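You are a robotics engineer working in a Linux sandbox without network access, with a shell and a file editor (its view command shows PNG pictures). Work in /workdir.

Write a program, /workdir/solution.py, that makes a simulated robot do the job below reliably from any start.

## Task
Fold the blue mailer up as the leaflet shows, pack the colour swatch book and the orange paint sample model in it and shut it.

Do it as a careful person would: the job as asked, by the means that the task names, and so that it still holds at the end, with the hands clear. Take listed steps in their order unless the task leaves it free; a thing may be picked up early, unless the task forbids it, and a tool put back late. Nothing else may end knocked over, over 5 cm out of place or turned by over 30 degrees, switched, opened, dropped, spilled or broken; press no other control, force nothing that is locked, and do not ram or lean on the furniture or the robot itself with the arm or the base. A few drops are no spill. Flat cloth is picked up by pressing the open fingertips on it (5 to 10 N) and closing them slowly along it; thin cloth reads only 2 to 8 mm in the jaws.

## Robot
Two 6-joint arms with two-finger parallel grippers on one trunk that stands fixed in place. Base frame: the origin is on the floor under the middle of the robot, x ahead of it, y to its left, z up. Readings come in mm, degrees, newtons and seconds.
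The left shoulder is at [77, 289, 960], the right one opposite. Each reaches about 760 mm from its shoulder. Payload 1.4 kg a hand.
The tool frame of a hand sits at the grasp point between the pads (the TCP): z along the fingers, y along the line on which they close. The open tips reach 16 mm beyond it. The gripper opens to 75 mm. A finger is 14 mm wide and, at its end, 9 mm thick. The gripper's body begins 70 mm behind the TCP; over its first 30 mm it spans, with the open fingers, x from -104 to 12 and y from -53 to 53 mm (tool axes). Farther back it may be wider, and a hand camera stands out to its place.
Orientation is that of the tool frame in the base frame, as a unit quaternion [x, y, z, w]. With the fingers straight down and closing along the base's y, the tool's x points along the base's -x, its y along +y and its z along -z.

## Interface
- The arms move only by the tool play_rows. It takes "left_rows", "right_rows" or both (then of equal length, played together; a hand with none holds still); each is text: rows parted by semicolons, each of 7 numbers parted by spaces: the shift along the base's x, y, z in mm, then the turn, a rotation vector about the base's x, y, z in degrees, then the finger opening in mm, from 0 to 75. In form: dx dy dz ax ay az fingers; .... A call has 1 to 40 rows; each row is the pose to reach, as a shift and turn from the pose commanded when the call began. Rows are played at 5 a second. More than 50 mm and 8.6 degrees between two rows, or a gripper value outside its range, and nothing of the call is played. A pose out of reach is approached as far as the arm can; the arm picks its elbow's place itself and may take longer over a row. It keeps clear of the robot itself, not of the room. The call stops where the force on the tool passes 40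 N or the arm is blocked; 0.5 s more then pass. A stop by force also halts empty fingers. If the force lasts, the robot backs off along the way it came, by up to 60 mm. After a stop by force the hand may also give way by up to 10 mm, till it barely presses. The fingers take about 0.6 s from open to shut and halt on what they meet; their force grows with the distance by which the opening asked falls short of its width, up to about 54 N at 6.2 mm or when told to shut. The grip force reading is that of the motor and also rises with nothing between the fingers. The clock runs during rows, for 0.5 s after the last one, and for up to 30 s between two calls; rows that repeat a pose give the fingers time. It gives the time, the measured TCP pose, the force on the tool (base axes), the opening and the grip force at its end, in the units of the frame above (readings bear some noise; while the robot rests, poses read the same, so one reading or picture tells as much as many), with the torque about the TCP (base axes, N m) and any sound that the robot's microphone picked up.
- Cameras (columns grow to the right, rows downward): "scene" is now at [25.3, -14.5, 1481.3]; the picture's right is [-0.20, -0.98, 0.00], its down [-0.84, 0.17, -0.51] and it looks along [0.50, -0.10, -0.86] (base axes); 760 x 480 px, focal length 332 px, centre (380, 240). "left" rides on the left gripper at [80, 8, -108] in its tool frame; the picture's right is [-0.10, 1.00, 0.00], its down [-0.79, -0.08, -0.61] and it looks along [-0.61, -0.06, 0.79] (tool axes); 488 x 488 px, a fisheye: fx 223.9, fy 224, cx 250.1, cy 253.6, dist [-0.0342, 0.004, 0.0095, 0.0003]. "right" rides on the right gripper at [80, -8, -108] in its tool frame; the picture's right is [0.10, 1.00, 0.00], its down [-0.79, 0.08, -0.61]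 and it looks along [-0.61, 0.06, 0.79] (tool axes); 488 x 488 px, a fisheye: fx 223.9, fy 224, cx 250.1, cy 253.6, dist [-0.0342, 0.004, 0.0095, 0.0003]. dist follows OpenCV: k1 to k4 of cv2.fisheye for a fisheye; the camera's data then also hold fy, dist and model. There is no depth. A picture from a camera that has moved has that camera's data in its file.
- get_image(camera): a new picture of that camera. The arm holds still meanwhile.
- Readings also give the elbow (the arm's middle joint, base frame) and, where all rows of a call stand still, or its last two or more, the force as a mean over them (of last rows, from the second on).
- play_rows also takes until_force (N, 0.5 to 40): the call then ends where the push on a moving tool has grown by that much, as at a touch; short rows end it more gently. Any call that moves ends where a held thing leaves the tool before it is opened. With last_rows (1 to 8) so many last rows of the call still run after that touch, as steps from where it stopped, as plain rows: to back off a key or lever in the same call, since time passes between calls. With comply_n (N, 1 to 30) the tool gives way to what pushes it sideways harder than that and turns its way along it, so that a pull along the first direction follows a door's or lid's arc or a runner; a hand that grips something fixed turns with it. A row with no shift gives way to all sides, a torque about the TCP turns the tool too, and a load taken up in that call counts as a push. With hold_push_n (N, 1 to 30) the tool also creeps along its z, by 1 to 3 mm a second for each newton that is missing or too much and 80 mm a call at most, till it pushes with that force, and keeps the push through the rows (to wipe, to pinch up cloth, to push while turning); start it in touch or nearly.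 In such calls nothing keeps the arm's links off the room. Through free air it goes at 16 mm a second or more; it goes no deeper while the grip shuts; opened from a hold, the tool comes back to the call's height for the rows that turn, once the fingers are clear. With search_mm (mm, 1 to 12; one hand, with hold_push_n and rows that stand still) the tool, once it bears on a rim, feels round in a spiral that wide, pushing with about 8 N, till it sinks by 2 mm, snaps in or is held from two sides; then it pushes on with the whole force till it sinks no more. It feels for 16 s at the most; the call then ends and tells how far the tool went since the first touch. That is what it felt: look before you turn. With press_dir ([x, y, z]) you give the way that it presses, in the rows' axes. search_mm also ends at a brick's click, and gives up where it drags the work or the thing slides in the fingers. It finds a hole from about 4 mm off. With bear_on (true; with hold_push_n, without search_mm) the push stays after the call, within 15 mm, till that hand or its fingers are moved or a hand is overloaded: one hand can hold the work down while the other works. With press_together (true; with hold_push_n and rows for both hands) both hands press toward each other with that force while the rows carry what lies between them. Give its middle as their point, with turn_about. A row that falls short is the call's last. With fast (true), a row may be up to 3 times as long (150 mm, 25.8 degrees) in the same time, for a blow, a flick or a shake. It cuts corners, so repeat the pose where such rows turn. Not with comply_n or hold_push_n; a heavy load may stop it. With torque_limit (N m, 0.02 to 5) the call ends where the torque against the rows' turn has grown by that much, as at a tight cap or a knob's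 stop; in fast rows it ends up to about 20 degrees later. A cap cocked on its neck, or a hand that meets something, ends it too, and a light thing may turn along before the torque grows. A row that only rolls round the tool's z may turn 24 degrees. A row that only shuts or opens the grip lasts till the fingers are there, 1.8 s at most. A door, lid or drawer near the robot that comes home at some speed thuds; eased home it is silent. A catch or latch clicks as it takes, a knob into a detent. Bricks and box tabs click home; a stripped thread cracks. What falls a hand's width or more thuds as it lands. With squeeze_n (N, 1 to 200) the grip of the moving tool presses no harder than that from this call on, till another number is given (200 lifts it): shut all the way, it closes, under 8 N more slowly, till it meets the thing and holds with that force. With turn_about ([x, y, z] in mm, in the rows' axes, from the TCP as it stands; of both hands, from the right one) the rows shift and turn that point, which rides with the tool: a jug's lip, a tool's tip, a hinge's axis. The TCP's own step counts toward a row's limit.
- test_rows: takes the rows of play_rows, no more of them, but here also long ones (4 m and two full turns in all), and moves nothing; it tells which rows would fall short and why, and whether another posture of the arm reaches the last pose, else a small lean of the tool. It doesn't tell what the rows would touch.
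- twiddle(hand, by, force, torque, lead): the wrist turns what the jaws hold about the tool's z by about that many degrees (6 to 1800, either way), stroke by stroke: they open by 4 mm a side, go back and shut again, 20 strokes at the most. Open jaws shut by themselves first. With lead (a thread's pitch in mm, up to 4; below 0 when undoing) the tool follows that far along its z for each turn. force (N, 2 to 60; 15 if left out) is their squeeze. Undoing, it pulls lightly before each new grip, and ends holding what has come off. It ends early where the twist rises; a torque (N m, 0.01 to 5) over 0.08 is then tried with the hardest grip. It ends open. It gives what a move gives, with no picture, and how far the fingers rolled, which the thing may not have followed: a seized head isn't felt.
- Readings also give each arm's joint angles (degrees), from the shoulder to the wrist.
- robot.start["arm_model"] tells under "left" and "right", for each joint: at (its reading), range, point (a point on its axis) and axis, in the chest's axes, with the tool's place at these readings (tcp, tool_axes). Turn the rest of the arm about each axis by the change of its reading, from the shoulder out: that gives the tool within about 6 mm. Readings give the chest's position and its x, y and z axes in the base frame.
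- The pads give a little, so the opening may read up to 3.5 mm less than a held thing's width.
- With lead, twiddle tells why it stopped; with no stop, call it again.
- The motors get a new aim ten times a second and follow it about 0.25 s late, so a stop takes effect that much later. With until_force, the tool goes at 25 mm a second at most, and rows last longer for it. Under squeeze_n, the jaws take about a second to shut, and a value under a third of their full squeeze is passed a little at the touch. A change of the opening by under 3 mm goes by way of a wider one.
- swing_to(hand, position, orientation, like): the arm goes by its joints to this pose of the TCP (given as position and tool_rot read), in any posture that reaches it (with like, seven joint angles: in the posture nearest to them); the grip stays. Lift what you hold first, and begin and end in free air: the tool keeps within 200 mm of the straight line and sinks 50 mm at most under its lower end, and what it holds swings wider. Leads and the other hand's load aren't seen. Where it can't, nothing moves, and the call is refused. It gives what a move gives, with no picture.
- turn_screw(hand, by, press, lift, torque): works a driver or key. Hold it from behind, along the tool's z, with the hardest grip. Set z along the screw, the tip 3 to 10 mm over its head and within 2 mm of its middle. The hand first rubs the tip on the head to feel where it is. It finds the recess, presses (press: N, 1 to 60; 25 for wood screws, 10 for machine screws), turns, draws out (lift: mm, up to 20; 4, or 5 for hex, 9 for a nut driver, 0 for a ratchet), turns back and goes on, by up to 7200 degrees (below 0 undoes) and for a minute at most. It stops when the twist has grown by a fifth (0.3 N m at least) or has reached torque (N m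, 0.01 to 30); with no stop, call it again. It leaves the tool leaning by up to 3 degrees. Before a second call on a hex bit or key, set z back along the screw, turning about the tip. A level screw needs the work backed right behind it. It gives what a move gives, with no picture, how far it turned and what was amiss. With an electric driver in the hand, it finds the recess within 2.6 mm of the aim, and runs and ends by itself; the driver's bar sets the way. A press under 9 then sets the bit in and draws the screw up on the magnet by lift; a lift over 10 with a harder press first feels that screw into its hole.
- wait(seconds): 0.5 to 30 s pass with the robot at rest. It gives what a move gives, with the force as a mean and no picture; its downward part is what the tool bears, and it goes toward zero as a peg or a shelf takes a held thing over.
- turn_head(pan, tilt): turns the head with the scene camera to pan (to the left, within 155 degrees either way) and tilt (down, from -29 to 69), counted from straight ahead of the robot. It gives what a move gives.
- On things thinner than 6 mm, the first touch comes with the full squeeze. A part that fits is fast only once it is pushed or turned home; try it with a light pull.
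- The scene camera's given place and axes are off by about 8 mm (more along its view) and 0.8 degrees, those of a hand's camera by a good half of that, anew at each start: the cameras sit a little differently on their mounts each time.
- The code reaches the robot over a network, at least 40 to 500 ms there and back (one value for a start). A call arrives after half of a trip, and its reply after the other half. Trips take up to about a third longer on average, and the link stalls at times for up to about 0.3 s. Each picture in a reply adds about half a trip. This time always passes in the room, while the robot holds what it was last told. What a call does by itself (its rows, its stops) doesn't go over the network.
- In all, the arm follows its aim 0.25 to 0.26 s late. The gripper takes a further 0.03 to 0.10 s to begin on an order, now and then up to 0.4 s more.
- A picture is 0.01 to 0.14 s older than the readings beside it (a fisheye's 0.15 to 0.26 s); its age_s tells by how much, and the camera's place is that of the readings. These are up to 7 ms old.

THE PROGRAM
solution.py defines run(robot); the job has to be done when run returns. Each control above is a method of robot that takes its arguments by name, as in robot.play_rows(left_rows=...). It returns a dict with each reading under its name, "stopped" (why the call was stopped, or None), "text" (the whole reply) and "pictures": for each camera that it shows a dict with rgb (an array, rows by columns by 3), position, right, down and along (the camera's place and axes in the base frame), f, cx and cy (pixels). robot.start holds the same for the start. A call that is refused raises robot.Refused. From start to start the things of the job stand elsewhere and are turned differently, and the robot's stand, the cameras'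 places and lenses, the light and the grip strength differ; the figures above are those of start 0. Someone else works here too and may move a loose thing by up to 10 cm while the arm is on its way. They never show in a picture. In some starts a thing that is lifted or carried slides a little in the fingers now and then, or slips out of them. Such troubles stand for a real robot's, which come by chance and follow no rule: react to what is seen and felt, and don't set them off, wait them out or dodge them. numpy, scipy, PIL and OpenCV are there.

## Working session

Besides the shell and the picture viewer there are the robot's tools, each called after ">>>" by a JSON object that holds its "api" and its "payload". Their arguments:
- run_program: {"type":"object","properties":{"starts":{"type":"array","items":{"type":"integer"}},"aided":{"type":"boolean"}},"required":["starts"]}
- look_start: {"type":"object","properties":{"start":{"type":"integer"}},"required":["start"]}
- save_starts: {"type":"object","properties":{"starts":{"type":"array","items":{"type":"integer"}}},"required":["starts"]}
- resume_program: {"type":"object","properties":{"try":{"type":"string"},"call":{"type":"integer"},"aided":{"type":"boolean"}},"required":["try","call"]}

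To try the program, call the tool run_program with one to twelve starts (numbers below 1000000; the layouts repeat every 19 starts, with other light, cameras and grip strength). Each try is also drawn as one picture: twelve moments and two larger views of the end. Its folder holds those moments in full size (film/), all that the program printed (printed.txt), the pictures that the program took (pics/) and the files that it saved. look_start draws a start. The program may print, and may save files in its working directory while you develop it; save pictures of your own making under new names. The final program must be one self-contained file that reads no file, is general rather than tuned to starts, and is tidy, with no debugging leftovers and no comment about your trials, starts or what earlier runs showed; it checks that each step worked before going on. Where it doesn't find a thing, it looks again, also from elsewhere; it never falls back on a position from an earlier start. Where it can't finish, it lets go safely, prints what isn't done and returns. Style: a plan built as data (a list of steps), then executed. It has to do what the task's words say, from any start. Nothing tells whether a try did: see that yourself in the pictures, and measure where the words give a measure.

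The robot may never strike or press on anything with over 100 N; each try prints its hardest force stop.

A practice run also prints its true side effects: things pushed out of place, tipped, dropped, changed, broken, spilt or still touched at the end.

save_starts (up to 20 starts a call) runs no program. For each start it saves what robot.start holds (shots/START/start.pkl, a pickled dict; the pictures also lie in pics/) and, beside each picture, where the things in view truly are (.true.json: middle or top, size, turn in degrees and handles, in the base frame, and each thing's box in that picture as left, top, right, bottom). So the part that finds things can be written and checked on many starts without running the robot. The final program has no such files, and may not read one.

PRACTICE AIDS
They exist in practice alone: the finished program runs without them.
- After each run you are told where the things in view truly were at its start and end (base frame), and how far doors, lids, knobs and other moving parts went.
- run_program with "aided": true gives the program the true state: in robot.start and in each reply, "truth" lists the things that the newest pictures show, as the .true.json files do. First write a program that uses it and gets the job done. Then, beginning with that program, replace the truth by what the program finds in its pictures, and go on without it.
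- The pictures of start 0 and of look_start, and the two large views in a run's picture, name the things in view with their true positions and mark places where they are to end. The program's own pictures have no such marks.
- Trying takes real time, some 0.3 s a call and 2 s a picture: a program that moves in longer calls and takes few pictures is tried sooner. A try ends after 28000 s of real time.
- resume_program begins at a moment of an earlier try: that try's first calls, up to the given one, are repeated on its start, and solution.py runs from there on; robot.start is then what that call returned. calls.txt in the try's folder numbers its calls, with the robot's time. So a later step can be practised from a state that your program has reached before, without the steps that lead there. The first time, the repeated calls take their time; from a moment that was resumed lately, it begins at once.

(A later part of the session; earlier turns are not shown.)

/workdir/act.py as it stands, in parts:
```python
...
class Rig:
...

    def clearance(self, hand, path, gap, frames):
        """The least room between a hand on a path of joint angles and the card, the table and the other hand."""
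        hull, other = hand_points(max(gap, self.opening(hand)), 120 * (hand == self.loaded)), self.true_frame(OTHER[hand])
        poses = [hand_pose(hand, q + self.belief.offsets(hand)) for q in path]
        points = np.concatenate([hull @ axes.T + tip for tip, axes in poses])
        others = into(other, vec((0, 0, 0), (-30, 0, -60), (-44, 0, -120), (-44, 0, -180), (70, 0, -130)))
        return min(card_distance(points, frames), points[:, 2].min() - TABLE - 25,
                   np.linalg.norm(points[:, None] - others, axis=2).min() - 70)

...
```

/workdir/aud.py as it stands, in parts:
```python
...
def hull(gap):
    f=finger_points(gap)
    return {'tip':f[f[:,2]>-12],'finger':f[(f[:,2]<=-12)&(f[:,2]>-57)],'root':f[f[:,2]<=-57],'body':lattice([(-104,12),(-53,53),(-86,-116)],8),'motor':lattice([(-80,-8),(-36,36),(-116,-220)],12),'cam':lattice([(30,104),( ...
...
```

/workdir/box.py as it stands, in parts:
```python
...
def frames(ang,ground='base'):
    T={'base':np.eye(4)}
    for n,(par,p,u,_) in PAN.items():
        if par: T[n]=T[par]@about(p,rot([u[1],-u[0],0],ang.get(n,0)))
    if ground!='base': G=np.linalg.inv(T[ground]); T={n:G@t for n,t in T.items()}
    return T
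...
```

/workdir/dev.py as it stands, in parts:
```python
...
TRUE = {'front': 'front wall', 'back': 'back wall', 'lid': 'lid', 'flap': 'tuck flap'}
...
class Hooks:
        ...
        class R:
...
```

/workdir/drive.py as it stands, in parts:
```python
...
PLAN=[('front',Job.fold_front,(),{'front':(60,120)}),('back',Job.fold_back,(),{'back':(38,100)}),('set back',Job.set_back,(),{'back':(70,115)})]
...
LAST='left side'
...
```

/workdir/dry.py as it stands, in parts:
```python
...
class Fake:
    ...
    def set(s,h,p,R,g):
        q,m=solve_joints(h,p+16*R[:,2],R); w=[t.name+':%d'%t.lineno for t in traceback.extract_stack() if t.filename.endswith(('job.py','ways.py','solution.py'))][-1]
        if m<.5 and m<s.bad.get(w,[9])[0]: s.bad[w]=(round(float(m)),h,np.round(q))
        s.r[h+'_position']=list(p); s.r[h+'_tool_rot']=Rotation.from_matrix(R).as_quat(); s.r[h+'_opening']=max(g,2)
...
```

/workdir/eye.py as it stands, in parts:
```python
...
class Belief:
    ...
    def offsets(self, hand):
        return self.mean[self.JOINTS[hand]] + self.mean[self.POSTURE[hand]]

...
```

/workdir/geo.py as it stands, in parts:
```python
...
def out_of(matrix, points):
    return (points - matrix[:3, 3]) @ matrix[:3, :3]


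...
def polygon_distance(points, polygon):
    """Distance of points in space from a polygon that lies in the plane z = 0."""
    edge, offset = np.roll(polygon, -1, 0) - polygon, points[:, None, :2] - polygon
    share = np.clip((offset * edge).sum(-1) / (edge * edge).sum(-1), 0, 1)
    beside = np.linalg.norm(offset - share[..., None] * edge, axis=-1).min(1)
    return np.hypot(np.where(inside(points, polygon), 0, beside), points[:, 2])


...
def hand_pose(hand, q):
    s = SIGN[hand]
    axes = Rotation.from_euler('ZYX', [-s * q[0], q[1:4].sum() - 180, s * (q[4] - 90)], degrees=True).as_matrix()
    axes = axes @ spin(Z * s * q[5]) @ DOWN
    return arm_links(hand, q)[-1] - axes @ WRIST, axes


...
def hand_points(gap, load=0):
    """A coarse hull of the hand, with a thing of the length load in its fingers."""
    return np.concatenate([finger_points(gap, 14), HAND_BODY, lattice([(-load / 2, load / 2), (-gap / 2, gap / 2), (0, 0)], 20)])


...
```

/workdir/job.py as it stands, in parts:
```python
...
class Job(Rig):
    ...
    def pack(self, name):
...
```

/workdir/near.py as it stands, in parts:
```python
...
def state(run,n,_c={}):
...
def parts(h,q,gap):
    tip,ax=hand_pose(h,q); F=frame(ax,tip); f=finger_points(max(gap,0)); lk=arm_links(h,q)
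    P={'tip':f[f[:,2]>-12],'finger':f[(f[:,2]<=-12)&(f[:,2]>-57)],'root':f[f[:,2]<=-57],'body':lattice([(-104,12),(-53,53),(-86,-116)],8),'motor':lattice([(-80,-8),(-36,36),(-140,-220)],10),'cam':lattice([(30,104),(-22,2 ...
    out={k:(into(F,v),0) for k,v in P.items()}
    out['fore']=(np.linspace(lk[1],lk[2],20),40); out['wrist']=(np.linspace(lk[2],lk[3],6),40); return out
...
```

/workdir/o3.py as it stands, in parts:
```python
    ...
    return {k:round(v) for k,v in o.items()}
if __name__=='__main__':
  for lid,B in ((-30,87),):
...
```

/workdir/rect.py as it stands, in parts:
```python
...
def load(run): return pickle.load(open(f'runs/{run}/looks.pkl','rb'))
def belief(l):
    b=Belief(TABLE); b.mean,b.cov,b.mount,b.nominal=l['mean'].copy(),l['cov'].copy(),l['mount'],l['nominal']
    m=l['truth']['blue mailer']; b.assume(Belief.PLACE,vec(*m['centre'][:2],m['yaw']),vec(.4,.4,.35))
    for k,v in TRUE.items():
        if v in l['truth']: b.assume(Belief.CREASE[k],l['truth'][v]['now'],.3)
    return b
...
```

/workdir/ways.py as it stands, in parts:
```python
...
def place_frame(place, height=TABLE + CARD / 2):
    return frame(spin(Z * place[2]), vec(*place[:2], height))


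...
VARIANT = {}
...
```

View /workdir/v/m.png

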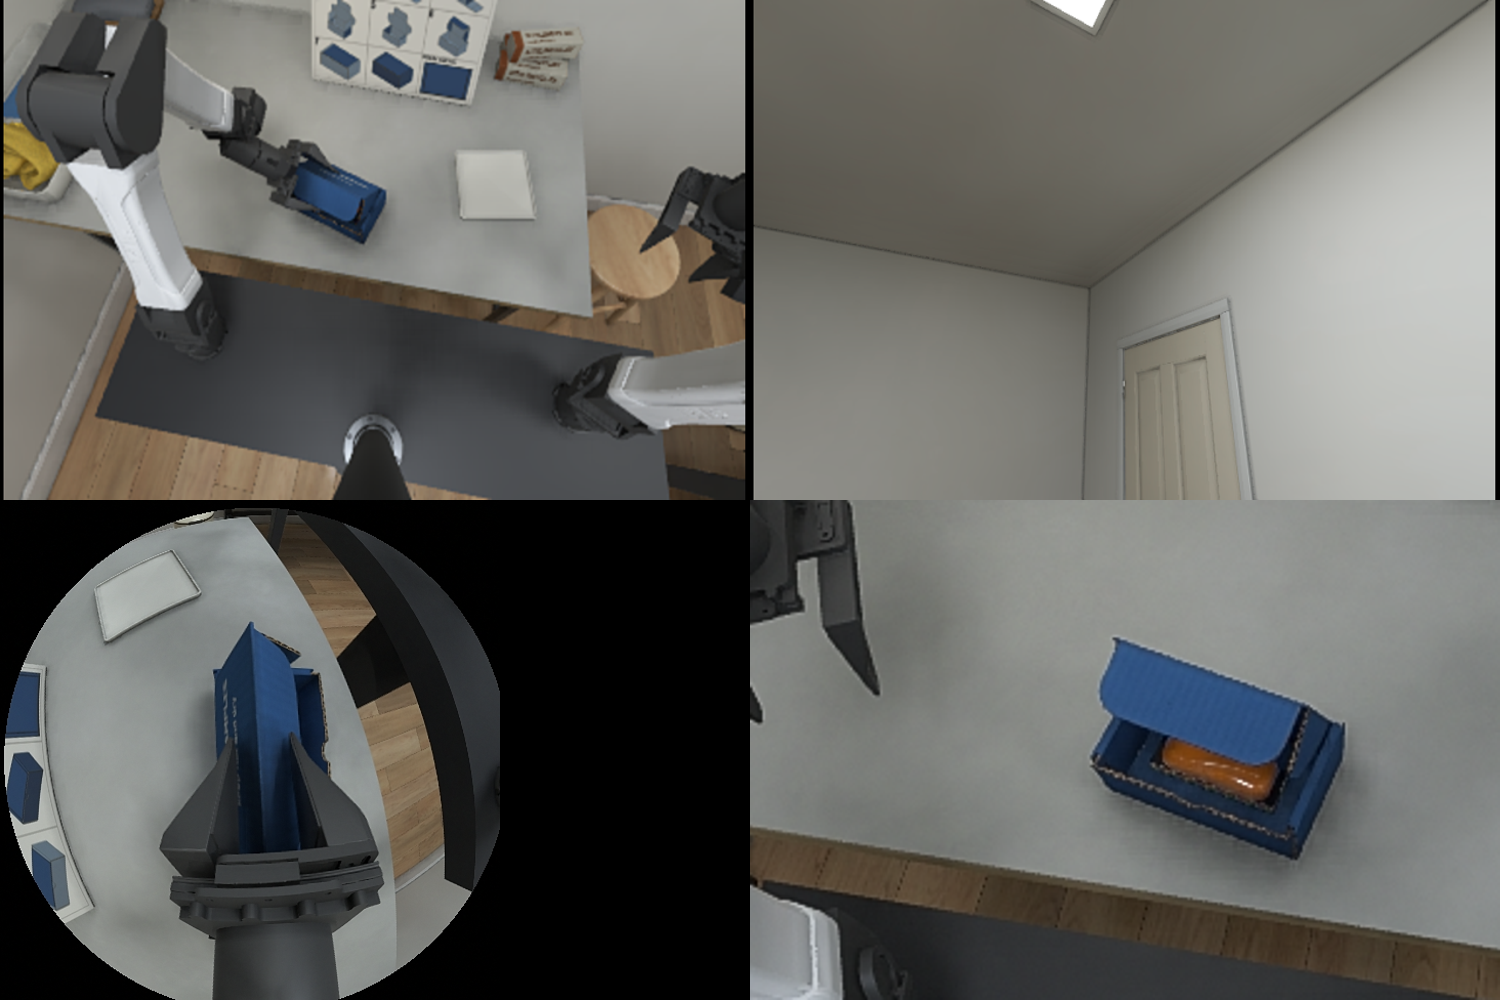

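```bash
cd /workdir && python3 - <<'E'
import pickle
L=pickle.load(open('runs/037_start29/log.pkl','rb'))
for n in list(range(449,460)):
    c,k,r=L[n-1]
    T={t['name'].replace('blue mailer ',''):t for t in r.get('truth') or []}
    print(n,len(T),' '.join(f"{''.join(w[0] for w in a.split())}={t['now']}" for a,t in T.items() if 'now' in t), T['blue mailer']['centre'],T['blue mailer']['tilt'],r.get('left_torque'),r.get('left_finger_force'),r.get('left_joint angles'))
print(T['left lid wing']); print(T['left wall top']); print(T['lid']); print(T['tuck flap']); print(T['left inner wall'])
E
```

```text
449 16 tf=126.6 l=36.2 llw=93.0 rlw=91.7 lwt=83.2 fw=82.7 bw=91.3 rwt=83.0 liw=96.1 riw=96.3 rfe=89.4 row=89.6 [381.0, 152.0, 741.0] 0 [0.18, -0.1, -0.05] 4.8 [-0.1, 29.3, 0.0, 114.2, 40.2, 49.7, 73.3]
450 16 tf=127.3 l=44.9 llw=94.3 rlw=91.7 fw=82.7 lwt=83.2 bw=91.3 rwt=83.0 liw=96.1 riw=96.3 rfe=89.4 row=89.6 [380.0, 152.0, 741.0] 0 [0.25, -0.11, 0.13] 4.1 [-1.0, 26.8, 0.0, 122.2, 28.5, 47.8, 72.2]
451 16 tf=128.5 l=49.3 llw=94.8 fw=82.7 rlw=91.7 lwt=83.2 bw=91.3 rwt=83.0 liw=96.1 riw=96.3 rfe=89.4 row=89.6 [380.0, 152.0, 741.0] 0 [0.31, 0.0, -0.01] 3.0 [-1.8, 25.0, 0.0, 129.2, 16.5, 45.8, 71.3]
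452 16 tf=126.2 l=47.0 llw=94.9 fw=82.7 rlw=91.7 lwt=83.2 bw=91.3 rwt=83.0 liw=96.1 riw=96.3 rfe=89.4 row=89.6 [380.0, 152.0, 741.0] 0 [1.4, 0.22, 0.11] 0.2 [-2.1, 25.3, 0.0, 130.0, 14.5, 44.6, 71.1]
453 16 tf=85.9 l=41.6 llw=87.8 fw=82.6 lwt=83.2 rlw=91.6 liw=96.0 bw=91.3 rwt=83.0 riw=96.3 rfe=89.4 row=89.6 [381.0, 152.0, 741.0] 0 [0.13, -0.51, -0.05] 1.8 [-1.8, 27.1, 0.0, 123.6, 28.9, 48.5, 69.8]
454 16 tf=85.2 l=41.5 llw=87.8 fw=82.6 lwt=83.2 rlw=91.6 liw=96.0 bw=91.3 rwt=83.0 riw=96.3 rfe=89.4 row=89.6 [381.0, 152.0, 741.0] 0 [0.27, -0.77, -0.15] 1.3 [-1.7, 27.4, 0.0, 123.1, 30.0, 48.6, 69.8]
455 16 tf=85.0 l=42.7 llw=87.9 fw=82.6 lwt=83.2 rlw=91.6 liw=96.0 bw=91.3 rwt=83.0 riw=96.3 rfe=89.4 row=89.6 [381.0, 152.0, 741.0] 0 [0.66, -1.36, -0.11] 1.5 [-2.2, 28.2, 0.0, 124.1, 28.7, 47.1, 69.3]
456 16 tf=85.0 l=44.2 llw=87.9 fw=82.6 lwt=83.2 rlw=91.6 liw=96.0 bw=91.3 rwt=83.0 riw=96.3 rfe=89.4 row=89.6 [381.0, 151.0, 742.0] 0 [0.85, -1.81, 0.29] 2.1 [-2.3, 29.0, 0.0, 125.0, 27.0, 46.6, 69.1]
457 16 tf=86.2 l=44.5 llw=87.9 fw=82.6 lwt=83.2 rlw=91.6 liw=96.0 bw=91.2 rwt=83.0 riw=96.3 rfe=89.4 row=89.6 [381.0, 151.0, 742.0] 0 [0.42, -1.17, 0.25] 1.5 [-2.4, 28.7, 0.0, 124.6, 26.2, 46.0, 68.3]
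458 16 tf=86.6 l=44.5 llw=87.9 fw=82.7 lwt=83.3 rlw=91.6 liw=96.0 bw=91.1 rwt=83.0 riw=96.3 rfe=89.4 row=89.6 [381.0, 151.0, 741.0] 0 [0.39, -0.97, 0.08] 2.1 [-2.4, 28.8, 0.0, 124.6, 25.9, 46.0, 68.2]
459 16 tf=75.9 l=24.2 llw=87.7 rlw=91.6 lwt=83.3 fw=82.7 rwt=83.0 bw=91.3 liw=96.0 riw=96.3 rfe=89.4 row=89.6 [354.0, 154.0, 741.0] 0 [-0.07, -0.05, 0.0] 0.1 [-1.7, 18.8, 0.0, 120.6, 46.1, 49.6, 71.5]
{'name': 'blue mailer left lid wing', 'centre': [379.0, 228.0, 838.0], 'handles': [[356.0, 234.0, 838.0]], 'moves': 'turns', 'axis': [-0.42, 0.09, 0.9], 'pivot': [399.0, 223.0, 846.0], 'now': 87.7, 'shut_open': [90.0, 0.0]}
{'name': 'blue mailer left wall top', 'centre': [372.0, 237.0, 803.0], 'moves': 'turns', 'axis': [0.98, -0.22, 0.0], 'pivot': [373.0, 241.0, 802.0], 'now': 83.3, 'shut_open': [90.0, 0.0]}
{'name': 'blue mailer lid', 'centre': [382.0, 148.0, 848.0], 'moves': 'turns', 'axis': [-0.22, -0.98, 0.0], 'pivot': [403.0, 143.0, 802.0], 'now': 24.2, 'shut_open': [90.0, 0.0]}
{'name': 'blue mailer tuck flap', 'centre': [335.0, 158.0, 887.0], 'handles': [[317.0, 162.0, 883.0]], 'moves': 'turns', 'axis': [-0.22, -0.98, 0.0], 'pivot': [361.0, 152.0, 892.0], 'now': 75.9, 'shut_open': [90.0, 0.0]}
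{'name': 'blue mailer left inner wall', 'centre': [371.0, 234.0, 774.0], 'handles': [[371.0, 233.0, 751.0]], 'moves': 'turns', 'axis': [0.98, -0.22, 0.0], 'pivot': [371.0, 234.0, 803.0], 'now': 96.0, 'shut_open': [90.0, 0.0]}
```

```bash
cd /workdir && D=22 python3 near.py 037_start29 450 452 456 | grep -v right | cut -c1-500; python3 - <<'E'
from near import *
pose,ang,hands=state('037_start29',452); q,g=hands['left']; tip,ax=hand_pose('left',q)
print(pose[:3,:3].T@ax)
for p,(pts,r) in parts('left',q,g).items():
    l=out_of(pose,pts); print(p,l[l[:,2].argmin()])
E
```

```text
450 F=83 B=91 lid=45 fl=127 lfe=90 lbe=89 lo=90 lt=83 li=96 lw=94 rfe=89 rbe=90 ro=90 rt=83 ri=96 rw=92
   left [ 1.7 -9.2 97.8] ['tip-lid 2', 'tip-fl 2', 'finger-lid 4', 'finger-fl 4', 'finger-lw 11', 'root-lid 10', 'root-fl 13', 'root-lw 9', 'body-lid 10', 'body-fl 12', 'body-lw 12']
452 F=83 B=91 lid=47 fl=126 lfe=90 lbe=89 lo=90 lt=83 li=96 lw=95 rfe=89 rbe=90 ro=90 rt=83 ri=96 rw=92
   left [  2.5 -11.5  91.7] ['tip-lid 2', 'tip-fl 2', 'finger-lid 3', 'finger-fl 5', 'finger-lw 10', 'root-lid 6', 'root-fl 15', 'root-lw 7', 'body-lid 8', 'body-fl 10', 'body-lw 11']
456 F=83 B=91 lid=44 fl=85 lfe=90 lbe=89 lo=90 lt=83 li=96 lw=88 rfe=89 rbe=90 ro=90 rt=83 ri=96 rw=92
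   left [  2.2 -27.9  80.7] ['tip-F 9', 'tip-lid 1', 'tip-fl 14', 'finger-F 10', 'finger-lid 0', 'finger-fl 7', 'finger-lw 7', 'root-lid 0', 'root-fl 10', 'root-lw 0', 'body-lid 2', 'body-fl 4', 'body-lw 5']
[[ 0.8  0.1  0.6]
 [-0.2 -0.9  0.4]
 [ 0.6 -0.4 -0.7]]
tip [ -1.1 -33.5  76. ]
finger [-15.  -37.9  78.3]
root [-69.4 -61.6  85. ]
body [-129.3  -65.9   64.8]
motor [-146.   -77.   122.9]
cam [-46.8 -82.3 177.7]
fore [-142.2  -82.8  261.3]
wrist [-147.2  -69.6  188.7]
```

```bash
cd /workdir && set -f; ./lg 037 27 '== left side' | cut -c1-200 | head -24; ./lg 037 31 '== model' | cut -c1-200; ./lg 037 33 | cut -c1-160 | head -40
```

```text
# 037_start27
193 == left side z2 t2 | 
TROUBLE right back ear a pose is out of the right arm's reach ['fold_ear:302', 'settle:92']
200 look scene 0.05 
200 AFTER z120 t69 | F=84 B=88 lfe=89 lbe=89 lo=90 lt=81 li=99 rfe=-9
201 look scene 0.05 
201 == right back ear z120 t69 | 
TROUBLE right back ear there is no place at which the hands reach the work ['fold_ear:302', 'settle:85']
203 look scene 0.05 
203 AFTER z120 t69 | F=84 B=88 lfe=89 lbe=89 lo=90 lt=81 li=99 rfe=-9
204 look scene 0.08 
204 == right back ear z120 t69 | 
TROUBLE right front ear there is no place at which the hands reach the work ['fold_ear:305', 'hold_side:288']
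207 look scene 0.07 
207 AFTER z120 t69 | F=84 B=88 lfe=89 lbe=89 lo=90 lt=81 li=99 rfe=-9
208 look scene 0.08 
208 == right front ear z120 t69 | 
TROUBLE right front ear there is no place at which the hands reach the work ['fold_ear:305', 'hold_side:288']
210 look scene 0.08 
210 AFTER z120 t69 | F=84 B=88 lfe=89 lbe=89 lo=90 lt=81 li=99 rfe=-9
211 look scene 0.09 
211 == right front ear z120 t69 | 
TROUBLE right raise there is no place at which the hands reach the work ['raise_side:325', 'hold_side:288']
214 look scene 0.09 
# 037_start31
348 == model | col[-3 -7 10 y2 t0] ora[0 -6 27 y-180 t0]
352 pinch l[-19 62 169] F[-1 0 0] op2 err[0 3 y0] | fl=4
369 wing held r[42 30 121] F[2 -1 0] op0 err[0 2 y1] | lid=1 rw=146
374 == right wing | rw=86
TROUBLE left wing a pose is out of the left arm's reach ['fold_wing:411', 'settle:89']
381 AFTER | F=86 B=88 fl=1 lfe=89 lbe=89 lo=90 lt=87 li=93 rfe=89 rbe=89 ro=90 rt=83 ri=96 rw=86
382 == left wing | 
TROUBLE left wing there is no place at which the hands reach the work ['fold_wing:411', 'settle:85']
384 AFTER | F=86 B=88 lfe=89 lbe=89 lo=90 lt=87 li=93 rfe=89 rbe=89 ro=90 rt=83 ri=96 rw=86
385 == left wing | 
TROUBLE flap there is no place at which the hands reach the work ['fold_flap:428', 'settle:85']
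388 AFTER | F=86 B=88 lfe=89 lbe=89 lo=90 lt=87 li=93 rfe=89 rbe=89 ro=90 rt=83 ri=96 rw=86
389 == flap | 
TROUBLE flap there is no place at which the hands reach the work ['fold_flap:428', 'settle:85']
391 AFTER | F=86 B=88 lfe=89 lbe=89 lo=90 lt=87 li=93 rfe=89 rbe=89 ro=90 rt=83 ri=96 rw=86
392 == flap | 
FAILED Trouble('gave up flap') ['whole:29']
392 END | F=86 B=88 lfe=89 lbe=89 lo=90 lt=87 li=93 rfe=89 rbe=89 ro=90 rt=83 ri=96 rw=86 col[-3 -7 10 y2 t0] ora[0 -8 27 y-180 t0]
t 734.1 {'roll_side:366': 4, 'roll_side:368': 4, 'back_off:42': 12}
marks front:6 back:47 set back:79 lback ear:90 lfront ear:113 lraise:142 lside:161 rback ear:199 rfront ear:229 rraise:250 rside:269 book:303 model:325 rwing:349 lwing:37
19:17
# 037_start33
4 look right 0.95 [-9.1 1. 3.9]
8 look left 0.98 [-3.4 9. 0.9]
12 touch [6.2 5.6] l[-49 -82 -1] F[0 0 6] op75 | 
15 touch [1.4 1.7] l[-50 -80 1] F[-1 0 6] op75 | 
20 squeezed 4.2 l[-52 -81 -2] F[1 -1 21] op59 err[-1 -5 y0] | 
21 lift 10.7 l[-56 -56 -2] F[-3 -3 15] op0 err[1 -5 y1] | 
30 touch [4.3 4.1] l[-50 -80 0] F[0 1 7] op75 | 
33 touch [0.6 0.6] l[-51 -81 1] F[0 1 7] op75 | 
38 squeezed 1.1 l[-51 -89 -1] F[2 1 23] op59 err[-1 -5 y0] | 
39 lift 10.9 l[-55 -65 -1] F[-3 -4 14] op0 err[2 -8 y1] | 
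48 touch [4.2 3.5] l[-53 -81 1] F[1 1 7] op74 | 
51 touch [0.9 0.6] l[-53 -81 1] F[2 2 9] op75 | 
56 squeezed 3.3 l[-49 -80 -1] F[-1 -1 18] op62 err[0 -3 y0] | 
57 lift 0.1 l[-52 -59 3] F[-2 -3 15] op12 err[1 -5 y1] | 
66 touch [3.2 3. ] l[-51 -81 1] F[-1 0 7] op74 | 
71 squeezed 0.2 l[-48 -86 -2] F[0 -1 20] op54 err[-2 -6 y1] | 
TROUBLE front the front panel stays flat ['fold_front:239', 'take:184']
78 AFTER | 
79 == front | 
85 touch [3.5 2.8] l[-53 -82 1] F[0 1 7] op75 | 
90 squeezed 7.0 l[-49 -84 -1] F[0 0 20] op60 err[-1 -6 y0] | 
91 lift 43.4 l[-51 -60 0] F[-2 -3 15] op0 err[1 -10 y1] | 
100 touch [4.1 3.8] l[-52 -81 0] F[-1 0 7] op75 | 
103 touch [0.2 0.6] l[-51 -79 1] F[0 2 9] op75 | 
108 squeezed 3.2 l[-53 -90 -2] F[1 0 21] op54 err[-1 -7 y1] | 
109 STOP stopped in row 1 (left hand): the force on the tool passed its limit at 40 
TROUBLE front stopped in row 1 (left hand): the force on the tool passed its limit at 40 N (the readings ['fold_front:239', 'take:182']
114 AFTER | 
115 == front | 
FAILED Trouble('gave up front') ['whole:29']
115 END | col[371 -56 11 y4 t0] ora[380 -131 12 y9 t0]
t 146.5 {}
marks front:6
19:17
```

```bash
cd /workdir && set -f; ./lg 037 37 '== left side' | cut -c1-150 | head -50; set +f; grep -h "STOP\|TROUBLE" runs/037_start{19,25,26,29}/log.txt | cut -c1-200
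```

```text
# 037_start37
193 == left side | 
201 look left 0.90 [-1.3 2.8 12.9]
202 pinch l[-39 53 149] F[0 1 0] op2 err[1 -3 y0] z1 t1 | 
218 ear held r[58 33 45] F[2 -2 0] op0 z4 t4 | rbe=162
224 == right back ear | rbe=96
240 ear held r[59 -21 37] F[1 -1 0] op0 z2 t2 | F=91 lid=-1 rfe=142
245 == right front ear z2 t1 | rfe=84
261 side up r[90 -10 106] F[1 -1 0] op0 err[1 -9 y0] | B=83 lid=3 rfe=89 ro=89 rt=5 ri=5
264 == right raise | ro=48 rt=1 ri=1
268 upright r[208 8 73] F[0 2 0] op0 | B=88
TROUBLE right side the right arm fell short in row 1 (row 1: the arm would meet the other arm; short by 5.0 m ['roll_side:353', 'ease:162']
289 AFTER | F=90 B=89 lfe=89 lbe=89 lo=90 lt=82 li=97 rfe=87 rbe=96 ro=51 rt=42
290 RIGHT SIDE | F=90 B=89 lfe=89 lbe=89 lo=90 lt=82 li=97 rfe=87 rbe=96 ro=51 rt=42
292 look left 0.70 [0.2 0.3 -8.3]
293 pinch l[-40 54 153] F[0 0 0] op2 | 
296 upright r[207 -8 52] F[-1 -2 0] op0 | 
309 roll 90 r[72 -18 60] F[0 0 1] op65 | ro=85 rt=94 ri=9
TROUBLE right side the right arm fell short in row 1 (row 1: the arm would meet the other arm; short by 10.0 ['roll_side:358', 'ease:162']
320 AFTER | F=90 B=89 lfe=89 lbe=89 lo=90 lt=82 li=97 rfe=87 rbe=96 ro=51 rt=53 ri=1
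321 RIGHT SIDE | F=90 B=89 lfe=89 lbe=89 lo=90 lt=82 li=97 rfe=87 rbe=96 ro=51 rt=53
FAILED Trouble('gave up right side') ['whole:29']
321 END | F=90 B=89 lfe=89 lbe=89 lo=90 lt=82 li=97 rfe=87 rbe=96 ro=51 rt=53 col[410 7 11 y-82 t0] ora[335 -6 12 y-77 t0]
t 548.5 {}
marks front:6 back:47 set back:77 lback ear:88 lfront ear:111 lraise:139 lside:158 rback ear:194 rfront ear:225 rraise:246 rside:265
19:17
154 STOP stopped in row 6 (right hand): the force on the tool passed its limit at 40
TROUBLE left raise stopped in row 6 (right hand): the force on the tool passed its limit at 40 N (the reading ['raise_side:330', 'lean_out:295']
515 STOP stopped in row 2 (left hand): the force on the tool passed its limit at 43 
TROUBLE tuck stopped in row 2 (left hand): the force on the tool passed its limit at 43 N (the readings ['tuck:458', 'ease:162']
```

```bash
cd /workdir && cat dry.py; python3 - <<'E'
import pickle
for run,a,b in (('037_start27',190,200),('037_start31',372,381)):
  L=pickle.load(open(f'runs/{run}/log.pkl','rb'))
  for n in range(a,b+1):
    c,k,r=L[n-1]
    T={t['name']:t for t in r.get('truth') or []}
    m=T.get('blue mailer')
    print(n,c,list(k)[:1],r.get('left_position'),r.get('right_position'),r.get('left_joint angles'),r.get('right_joint angles'),r.get('right_opening'),m and (m['centre'],m['yaw']))
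E
```

```text
"""offline kinematic dry run: python3 dry.py START..."""
import sys,os,pickle,json,traceback
from geo import *
import solution
class Fake:
    dry=True
    class Refused(Exception): pass
    def __init__(s,st):
        S=pickle.load(open(f'shots/{st%19}/start.pkl','rb')); T={}
        for c in ['scene','left','right']:
            for t in json.load(open(f'shots/{st%19}/pics/000_{c}.true.json'))['things']: T[t['name']]=t
        s.start=dict(S,truth=list(T.values())); s.r=dict(S); s.n=0; s.bad={}
    def set(s,h,p,R,g):
        q,m=solve_joints(h,p+16*R[:,2],R); w=[t.name+':%d'%t.lineno for t in traceback.extract_stack() if t.filename.endswith(('job.py','ways.py','solution.py'))][-1]
        if m<.5 and m<s.bad.get(w,[9])[0]: s.bad[w]=(round(float(m)),h,np.round(q))
        s.r[h+'_position']=list(p); s.r[h+'_tool_rot']=Rotation.from_matrix(R).as_quat(); s.r[h+'_opening']=max(g,2)
    def play_rows(s,**k):
        s.n+=1
        for h in HANDS:
            if h+'_rows' in k:
                h0=h
                p,R=np.array(s.r[h+'_position']),Rotation.from_quat(s.r[h+'_tool_rot']).as_matrix(); rows=[np.array(r.split(),float) for r in k[h+'_rows'].split(';')]; last=np.zeros(7)
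                for v in rows:
                    assert np.linalg.norm(v[:3]-last[:3])<=50 and np.linalg.norm(rotvec(spin(v[3:6])@spin(last[3:6]).T))<=8.6,(v,last); last=v
                    s.set(h,p+v[:3],spin(v[3:6])@R,v[6])
        if k.get('squeeze_n',200)<16: s.r[h0+'_opening']=69
        s.bad.setdefault('_',None); s.bad['_']={30:h0,200:None}.get(k.get('squeeze_n'),s.bad['_'])
        if s.bad['_']: s.r[s.bad['_']+'_opening']=39
        s.r['t']+=len(rows)*.2+.8; return dict(s.r)
    def wait(s,seconds): s.r['t']+=seconds; return dict(s.r)
    def __getattr__(s,n): return lambda **k:dict(s.r)
for st in sys.argv[1:]:
    os.environ['ST']=st; f=Fake(int(st))
    try: solution.run(f)
    except Exception as e: print('FAILED',repr(e),[f'{t.name}:{t.lineno}' for t in traceback.extract_tb(e.__traceback__)[2:]])
    for k,v in [x for x in f.bad.items() if x[0]!='_'][:8]: print('  ',k,*v)
    print(st,'dry',f.n,'calls',round(f.r['t']),'s')
190 play_rows ['left_rows'] [350.5, 270.3, 776.1] [454.8, 144.5, 899.7] [7.0, 17.2, 0.0, 136.7, 8.3, 95.3, 12.4] [35.6, 48.7, 0.0, 82.1, -11.3, 30.5, -31.2] 2.1 ([392.0, 190.0, 742.0], -80.0)
191 play_rows ['left_rows'] [350.2, 271.2, 839.1] [453.4, 145.1, 903.4] [7.7, -0.3, 0.0, 141.0, 12.2, 96.6, 12.0] [35.7, 48.3, 0.0, 82.1, -10.9, 30.2, -32.2] 2.0 ([393.0, 191.0, 743.0], -80.0)
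192 get_image ['camera'] None None None None None ([393.0, 191.0, 743.0], -80.0)
193 get_image ['camera'] None None None None None ([393.0, 191.0, 743.0], -80.0)
194 wait ['seconds'] [349.4, 271.6, 839.2] [453.3, 145.2, 903.3] [7.6, -0.4, 0.0, 141.0, 12.5, 96.7, 12.0] [35.7, 48.3, 0.0, 82.1, -10.9, 30.2, -32.3] 2.0 ([393.0, 191.0, 743.0], -80.0)
195 play_rows ['left_rows'] [271.5, 397.0, 945.7] [453.1, 145.4, 903.1] [-24.9, 0.4, 0.0, 111.8, 66.5, 88.6, -4.3] [35.7, 48.3, 0.0, 82.1, -10.9, 30.2, -32.4] 2.0 ([393.0, 191.0, 743.0], -80.0)
196 play_rows ['right_rows'] [271.4, 396.9, 945.6] [457.5, 169.0, 931.6] [-24.9, 0.4, 0.0, 111.8, 66.6, 88.6, -4.3] [36.1, 55.4, 0.0, 62.5, 6.4, 20.6, -44.6] 2.0 ([398.0, 215.0, 771.0], -68.0)
197 play_rows ['right_rows'] [271.4, 396.9, 945.6] [464.5, 176.6, 932.1] [-24.9, 0.4, 0.0, 111.8, 66.6, 88.6, -4.3] [36.2, 60.1, 0.0, 52.8, 14.0, 19.5, -47.1] 2.0 ([404.0, 221.0, 772.0], -67.0)
198 get_image ['camera'] None None None None None ([405.0, 221.0, 772.0], -67.0)
199 play_rows ['right_rows'] [271.5, 396.8, 945.3] [292.4, -393.4, 978.6] [-24.8, 0.5, 0.0, 111.9, 66.5, 88.6, -4.3] [-20.0, -1.7, 0.0, 105.8, 68.8, 91.4, -5.1] 2.0 ([199.0, -302.0, 861.0], 163.0)
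200 get_image ['camera'] None None None None None ([199.0, -302.0, 861.0], 163.0)
372 play_rows ['right_rows'] [556.6, 141.4, 919.1] [487.6, -56.1, 874.3] [8.0, 61.5, 0.0, 29.8, 85.4, 44.6, -93.3] [14.1, 35.4, 0.0, 103.2, 2.1, 50.9, 53.4] 0.0 ([492.0, 121.0, 741.0], -97.0)
373 get_image ['camera'] None None None None None ([492.0, 121.0, 742.0], -97.0)
374 get_image ['camera'] None None None None None ([492.0, 121.0, 742.0], -97.0)
375 wait ['seconds'] [556.6, 141.5, 919.1] [487.7, -56.4, 873.9] [8.0, 61.5, 0.0, 29.7, 85.4, 44.6, -93.3] [14.1, 35.4, 0.0, 103.2, 2.0, 50.9, 53.4] 0.0 ([492.0, 121.0, 742.0], -97.0)
376 play_rows ['right_rows'] [556.8, 141.6, 919.1] [276.2, -399.1, 940.3] [8.0, 61.5, 0.0, 29.7, 85.4, 44.6, -93.3] [-25.5, 1.5, 0.0, 111.9, 65.2, 89.1, 1.3] 0.0 ([492.0, 121.0, 742.0], -97.0)
377 get_image ['camera'] None None None None None ([492.0, 121.0, 742.0], -97.0)
378 play_rows ['left_rows'] [575.6, 137.4, 939.7] [276.2, -399.1, 940.3] [7.3, 63.4, 0.0, 22.9, 85.1, 41.5, -93.8] [-25.5, 1.5, 0.0, 111.9, 65.2, 89.1, 1.3] 0.0 ([493.0, 121.0, 741.0], -98.0)
379 play_rows ['left_rows'] [582.5, 202.6, 1009.6] [276.2, -399.1, 940.3] [-0.2, 54.2, 0.0, 25.7, 85.9, 40.2, -95.8] [-25.5, 1.5, 0.0, 111.9, 65.2, 89.1, 1.3] 0.0 ([493.0, 121.0, 741.0], -98.0)
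380 play_rows ['left_rows'] [293.2, 398.1, 964.7] [276.1, -399.2, 940.3] [-19.9, 1.4, 0.0, 106.1, 68.1, 93.5, -3.5] [-25.5, 1.5, 0.0, 111.9, 65.2, 89.1, 1.3] 0.0 ([493.0, 121.0, 741.0], -98.0)
381 get_image ['camera'] None None None None None ([493.0, 121.0, 741.0], -98.0)
```

```bash
cd /workdir && tail -n 2 runs/037_start27/log.txt | cut -c1-200; grep -n "look left" runs/037_start31/log.txt | tail -3; python3 - <<'E'
import pickle
from dev import *
for run,a,b,h in (('037_start31',349,355,'left'),('037_start27',195,197,'right')):
  L=pickle.load(open(f'runs/{run}/log.pkl','rb'))
  for n in range(a,b+1):
    c,k,r=L[n-1]
    T={t['name']:t for t in r.get('truth') or []}
    m=T.get('blue mailer')
    rows=(k.get(h+'_rows') or '').split(';')
    print(n,c,len(rows),rows[-1],r.get(h+'_position'),r.get(h+'_joint angles'),m and (m['centre'],m['yaw']))
M=pickle.load(open('runs/037_start31/marks2.pkl','rb'))
for n in (349,375):
    m=M[n]; print(m['step'],m['belief'].place,m['belief'].offsets('left'),m['hinge'].__dict__ if m['holder'] else None)
M=pickle.load(open('runs/037_start27/marks2.pkl','rb'))
m=M[194]; print(m['step'],m['belief'].place,m['belief'].offsets('right'),m['hinge'].__dict__,m['angle'],m['radius'])
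E
```

```text
t 387.0 {'roll_side:366': 15, 'roll_side:368': 15}
marks front:6 back:44 set back:74 lback ear:85 lfront ear:108 lraise:137 lside:156 rback ear:194 rfront ear:205 rraise:212
349 wait 1  [291.2, 395.5, 963.2] [-19.4, 0.6, 0.0, 107.3, 67.5, 93.7, -3.1] ([481.0, 106.0, 741.0], -16.0)
350 play_rows 14 122.28 -205.06 27.76 -0.84 -42.95 -38.26 44.00 [412.2, 194.5, 991.4] [17.9, -9.8, 0.0, 120.5, 23.3, 91.6, -4.4] ([481.0, 106.0, 741.0], -16.0)
351 get_image 1  None None ([481.0, 106.0, 741.0], -16.0)
352 play_rows 7 60.08 -20.59 -68.38 -0.34 -0.13 0.88 0.00 [471.2, 172.2, 922.7] [18.4, 7.8, 0.0, 119.7, 6.1, 92.0, -3.5] ([482.0, 109.0, 741.0], -16.0)
353 play_rows 19 68.72 -36.96 -2.81 1.79 -0.33 -80.18 0.00 [545.4, 134.0, 924.0] [9.0, 53.6, 0.0, 43.8, 77.0, 44.4, -90.4] ([491.0, 115.0, 743.0], -96.0)
354 play_rows 3 16.66 20.98 -25.27 3.31 0.78 0.15 0.00 [557.8, 139.5, 919.0] [8.2, 61.4, 0.0, 30.0, 84.6, 44.6, -92.5] ([492.0, 118.0, 742.0], -97.0)
355 play_rows 1  [558.0, 139.8, 919.1] [8.2, 61.4, 0.0, 29.9, 84.6, 44.6, -92.5] ([492.0, 119.0, 742.0], -97.0)
195 play_rows 1  [453.1, 145.4, 903.1] [35.7, 48.3, 0.0, 82.1, -10.9, 30.2, -32.4] ([393.0, 191.0, 743.0], -80.0)
196 play_rows 8 7.54 23.01 36.16 4.97 -4.75 11.21 0.00 [457.5, 169.0, 931.6] [36.1, 55.4, 0.0, 62.5, 6.4, 20.6, -44.6] ([398.0, 215.0, 771.0], -68.0)
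197 play_rows 3 6.32 8.62 -0.29 -0.10 -0.04 1.64 0.00 [464.5, 176.6, 932.1] [36.2, 60.1, 0.0, 52.8, 14.0, 19.5, -47.1] ([404.0, 221.0, 772.0], -67.0)
right wing [481.2 105.9 -16.4] [-0.9  0.2 -1.   1.8 -0.   4.1] None
left wing [492.  121.3 -96.7] [-0.6  0.1 -0.7  1.8 -0.1  4. ] {'name': 'lid', 'along': -36, 'slant': -42, 'flip': -1, 'angles': {'back': 88}, 'origin': array([-36. ,  53.6,  60.9]), 'out': array([0., 0., 1.]), 'up': array([ 0., -1.,  0.]), 'line': array([1., 0., 0.]), 'width': np.float64(99.6), 'corner': np.float64(4.48317506260435)}
right back ear [392.5 190.5 -79.8] [-1.3  0.4 -0.3  2.6 -1.1  2. ] {'name': 'lid', 'along': 54, 'slant': 75, 'flip': 1, 'angles': {'back': 94}, 'origin': array([54. , 47.3, 60.8]), 'out': array([ 0. , -0.1,  1. ]), 'up': array([ 0. , -1. , -0.1]), 'line': array([1., 0., 0.]), 'width': np.float64(99.6), 'corner': np.float64(6.471703036136758)} -3 87
```

```bash
cd /workdir && python3 - <<'E'
import pickle
from dev import *
from rect import *
L=pickle.load(open(f'runs/037_start31/log.pkl','rb'))
K=load('037_start31')
for l in K:
    if 345<l['n']<360:
        b=belief(l); print(l['n'],l['cam'],b.place,b.offsets('left')); 
        p,a=None,{k:l['truth'][v]['now'] for k,v in TRUE.items() if v in l['truth']}; print(a)
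for n in (350,352,353,354):
    r=L[n-1][2]; R=Rotation.from_quat(r['left_tool_rot']).as_matrix(); tip=r['left_position']+16*R[:,2]; m=[t for t in r['truth'] if t['name']=='blue mailer'][0]
    P=place_frame(vec(*m['centre'][:2],m['yaw'])); print(n,out_of(P,tip),P[:3,:3].T@R[:,2])
E
grep -n "" runs/037_start31/log.txt | sed -n '/== book/,/right wing/p' | cut -c1-150
```

```text
348 scene [481. 106. -16.] [-0.9  0.2 -1.   1.8 -0.   4.1]
{'front': 86.0, 'back': 87.7, 'lid': -1.4, 'flap': -0.3, 'left front ear': 89.4, 'left back ear': 89.4, 'left outer': 89.5, 'left top': 86.6, 'left inner': 92.7, 'left wing': 0.4, 'right front ear': 89.4, 'right back ear': 89.4, 'right outer': 89.5, 'right top': 83.3, 'right inner': 96.0, 'right wing': 0.0}
351 left [481. 106. -16.] [-0.9  0.2 -1.   1.8 -0.   4.1]
{'front': 86.0, 'back': 87.7, 'lid': -1.4, 'flap': -0.3, 'left front ear': 89.4, 'left back ear': 89.4, 'left outer': 89.5, 'left top': 86.6, 'left inner': 92.7, 'left wing': 0.4, 'right front ear': 89.4, 'right back ear': 89.4, 'right outer': 89.5, 'right top': 83.3, 'right inner': 96.0, 'right wing': 0.0}
356 right [492. 119. -97.] [-0.6  0.1 -0.7  1.8 -0.1  4. ]
{'front': 86.0, 'back': 87.6, 'lid': -0.1, 'flap': 4.0, 'left front ear': 89.4, 'left back ear': 89.4, 'left outer': 89.5, 'left top': 86.6, 'left inner': 92.7, 'left wing': 0.4, 'right front ear': 89.4, 'right back ear': 89.4, 'right outer': 89.5, 'right top': 83.3, 'right inner': 96.0, 'right wing': 0.0}
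350 [-79.   66.1 239. ] [ 0.7  0.  -0.7]
352 [-16.2  57.8 170.4] [ 0.7  0.  -0.7]
353 [-13.1  52.6 171.6] [ 0.7  0.  -0.7]
354 [-17.9  63.2 166.6] [ 0.7  0.  -0.7]
49:324 == book err[0 0 y0] |  col[-4 -9 10 y0 t0] ora[250 -4 12 y-136 t0]
50:328 pinch l[-28 77 175] F[0 -0 2] op2 err[2 10 y-0] z2 t2 | fl=7
51:339 picked r[104 -198 92] F[-1 -1 -1] op39 err[-0 0 y-0] | lid=1 fl=1
52:341 look right 0.58 [ 3.  -1.9 -2.9]
53:345 SET r[-1 -6 28] F[2 4 -1] op39 err[0 0 y-0] | F=86 B=88 lid=-2 lfe=89 lbe=89 lo=90 lt=87 li=93 rfe=89 rbe=89 ro=90 rt=83 ri=96 col[-3 -6 10 y2 
54:348 == model err[-0 0 y0] |  col[-3 -7 10 y2 t0] ora[-0 -6 27 y-180 t0]
55:352 pinch l[-19 62 169] F[-1 0 -0] op2 err[0 3 y-0] | fl=4
56:369 wing held r[42 30 121] F[2 -1 0] op0 err[-0 2 y1] | lid=1 rw=146
57:374 == right wing err[0 0 y-0] | rw=86
```

```bash
cd /workdir && python3 - <<'E'
import pickle,glob
from dev import *
for run in sorted(glob.glob('runs/037_start*')):
    L=pickle.load(open(f'{run}/log.pkl','rb')); M=pickle.load(open(f'{run}/marks2.pkl','rb'))
    print(run[-7:],' '.join(f"{n}:"+'/'.join('%.0f'%np.linalg.norm(m['aims'][h].tcp-m['reading'][h+'_position']) for h in HANDS) for n,m in M.items()))
L=pickle.load(open(f'runs/037_start31/log.pkl','rb'))
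for n,(c,k,r) in enumerate(L,1):
    if r.get('stopped') or any('reach' in kk for kk in r): print(n,c,list(k),r.get('stopped'),[(kk,v) for kk,v in r.items() if 'reach' in kk])
E
```

```text
start19 6:1/3 46:9/3 77:3/6 88:2/10 111:4/8 139:5/51 158:1/54 194:6/40 224:2/3 245:33/4 264:37/3 294:28/5 314:1/1 331:1/4 357:24/3 387:2/32 401:3/4
start24 6:2/3 48:11/2 78:18/4 89:17/4 112:17/3 141:16/41 160:17/44 198:7/36 227:4/32 248:27/31 267:30/37 329:23/4
start25 6:1/4 47:1/3 78:4/5 89:2/4 112:7/4 140:4/51 159:4/54 195:3/36 225:3/2 246:30/4 265:33/3 292:26/4 312:2/4 329:1/3 355:27/4 385:1/38 399:1/3
start26 6:1/3 54:3/2 86:4/5 97:3/2 120:2/12 149:4/38 185:3/39 255:5/34 285:2/5 308:20/4 327:23/3 354:16/4 376:5/2 393:5/2 419:18/5 450:4/36 464:6/3
start27 6:3/3 44:2/2 74:6/7 85:2/4 108:3/6 137:4/69 156:3/73 194:8/45 205:2/37 212:2/37
start29 6:1/1 47:3/1 77:4/3 88:2/2 111:2/2 140:4/55 159:2/66 197:4/39 227:4/3 248:31/4 267:35/3 294:27/5 314:2/1 331:1/3 357:25/2 387:3/38 401:2/4
start31 6:2/4 47:10/1 79:4/6 90:3/7 113:2/7 142:5/58 161:2/64 199:4/43 229:3/4 250:26/3 269:29/2 303:29/7 325:29/7 349:29/4 375:52/3 386:30/2
start33 6:2/2
start37 6:2/1 47:9/2 77:5/3 88:3/5 111:2/4 139:7/53 158:4/58 194:7/41 225:5/36 246:27/36 265:30/44
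start61 6:3/1 47:8/1 78:3/6 89:1/11 112:4/9 141:2/54 160:1/59 196:7/40 226:3/2 247:29/5 266:32/3 296:24/2
293 play_rows ['right_rows'] stopped in row 1 (right hand): the held thing left the tool; the commanded pose is now the measured one []
295 play_rows ['right_rows'] stopped in row 8 (right hand): the held thing left the tool; the commanded pose is now the measured one []
```

```bash
cd /workdir && cat > fm.py <<'E'
"""fm.py RUN START MARK [LAST]: dry run from a mark of a real run"""
import sys,os,pickle,traceback
run,st,mark=sys.argv[1:4]; last=sys.argv[4] if len(sys.argv)>4 else mark; sys.argv=sys.argv[:1]; os.environ['ST']=st
import dry,solution
from dev import *
M=pickle.load(open(f'runs/{run}_start{st}/marks2.pkl','rb')); m=[m for m in M.values() if m['step']==mark][0]
f=dry.Fake(int(st)); j=type('Dev',(Hooks,Job),{})(f)
j.__dict__.update({k:v for k,v in m.items() if k not in('dry',)}); f.r=dict(m['reading']); j.reading=f.r
for h in HANDS: f.set(h,j.aims[h].tcp,j.aims[h].axes,j.aims[h].gap)
if __name__=='__main__':
    c=j.clearance
    def cl(*a):
        r=c(*a); print('  clearance',len(a[1]),np.round(r)); return r
    if os.environ.get('C'): j.clearance=cl
    VARIANT.update(solution.variant(int(st))) if hasattr(solution,'variant') else 0
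    names=[p[0] for p in solution.PLAN]
    for name,fn,args,want in solution.PLAN[names.index(mark):names.index(last)+1]: print(name); fn(j,*args)
    print(f.bad,NUDGED)
E
C=1 V=1 python3 fm.py 037 61 book
```

```text
Traceback (most recent call last):
  File "/workdir/fm.py", line 9, in <module>
    for h in HANDS: f.set(h,j.aims[h].tcp,j.aims[h].axes,j.aims[h].gap)
                    ~~~~~^^^^^^^^^^^^^^^^^^^^^^^^^^^^^^^^^^^^^^^^^^^^^^
  File "/workdir/dry.py", line 14, in set
    q,m=solve_joints(h,p+16*R[:,2],R); w=[t.name+':%d'%t.lineno for t in traceback.extract_stack() if t.filename.endswith(('job.py','ways.py','solution.py'))][-1]
                                         ~~~~~~~~~~~~~~~~~~~~~~~~~~~~~~~~~~~~~~~~~~~~~~~~~~~~~~~~~~~~~~~~~~~~~~~~~~~~~~~~~~~~~~~~~~~~~~~~~~~~~~~~~~~~~~~~~~~~~^^^^
IndexError: list index out of range
```

```bash
cd /workdir && sed -i "s/('job.py','ways.py','solution.py')/('job.py','ways.py','solution.py','fm.py')/" dry.py && C=1 V=1 python3 fm.py 037 61 book
```

```text
book
  station [387.  144.1 -75.5] 28 [np.int32(0), None]
  clearance 2 28.0
  clearance 11 28.0
  clearance 2 14.0
  clearance 8 14.0
  clearance 2 3.0
  clearance 8 1.0
  clearance 2 40.0
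  clearance 11 35.0
{'_': None} {}
```

```bash
cd /workdir && python3 - <<'E'
import sys; sys.argv=['fm','037','61','book']
from fm import *
c=j.clearance
def cl(hand,path,gap,frames):
    r=c(hand,path,gap,frames)
    if j.loaded and len(path)==2:
        for q in path:
            tip,ax=hand_pose(hand,q+j.belief.offsets(hand)); hull=hand_points(39,120); P=hull@ax.T+tip
            print(out_of(j.belief.pose,tip),{n:round(polygon_distance(out_of(M,P),PANELS[n].outline).min()) for n,M in frames.items()},P[:,2].min())
    return r
j.clearance=cl
j.pack('book')
E
```

```text
[468.9  69.8 101.1] {'base': 357, 'front': 341, 'back': 339, 'lid': 330, 'flap': 333, 'left front ear': 507, 'left back ear': 503, 'left outer': 506, 'left top': 499, 'left inner': 499, 'left wing': 483, 'right front ear': 341, 'right back ear': 339, 'right outer': 334, 'right top': 334, 'right inner': 341, 'right wing': 281} 812.3499999999998
[ -0.  -41.   95.6] {'base': 64, 'front': 3, 'back': 72, 'lid': 59, 'flap': 58, 'left front ear': 72, 'left back ear': 93, 'left outer': 74, 'left top': 70, 'left inner': 70, 'left wing': 88, 'right front ear': 33, 'right back ear': 47, 'right outer': 37, 'right top': 30, 'right inner': 30, 'right wing': 64} 804.9776423430313
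```

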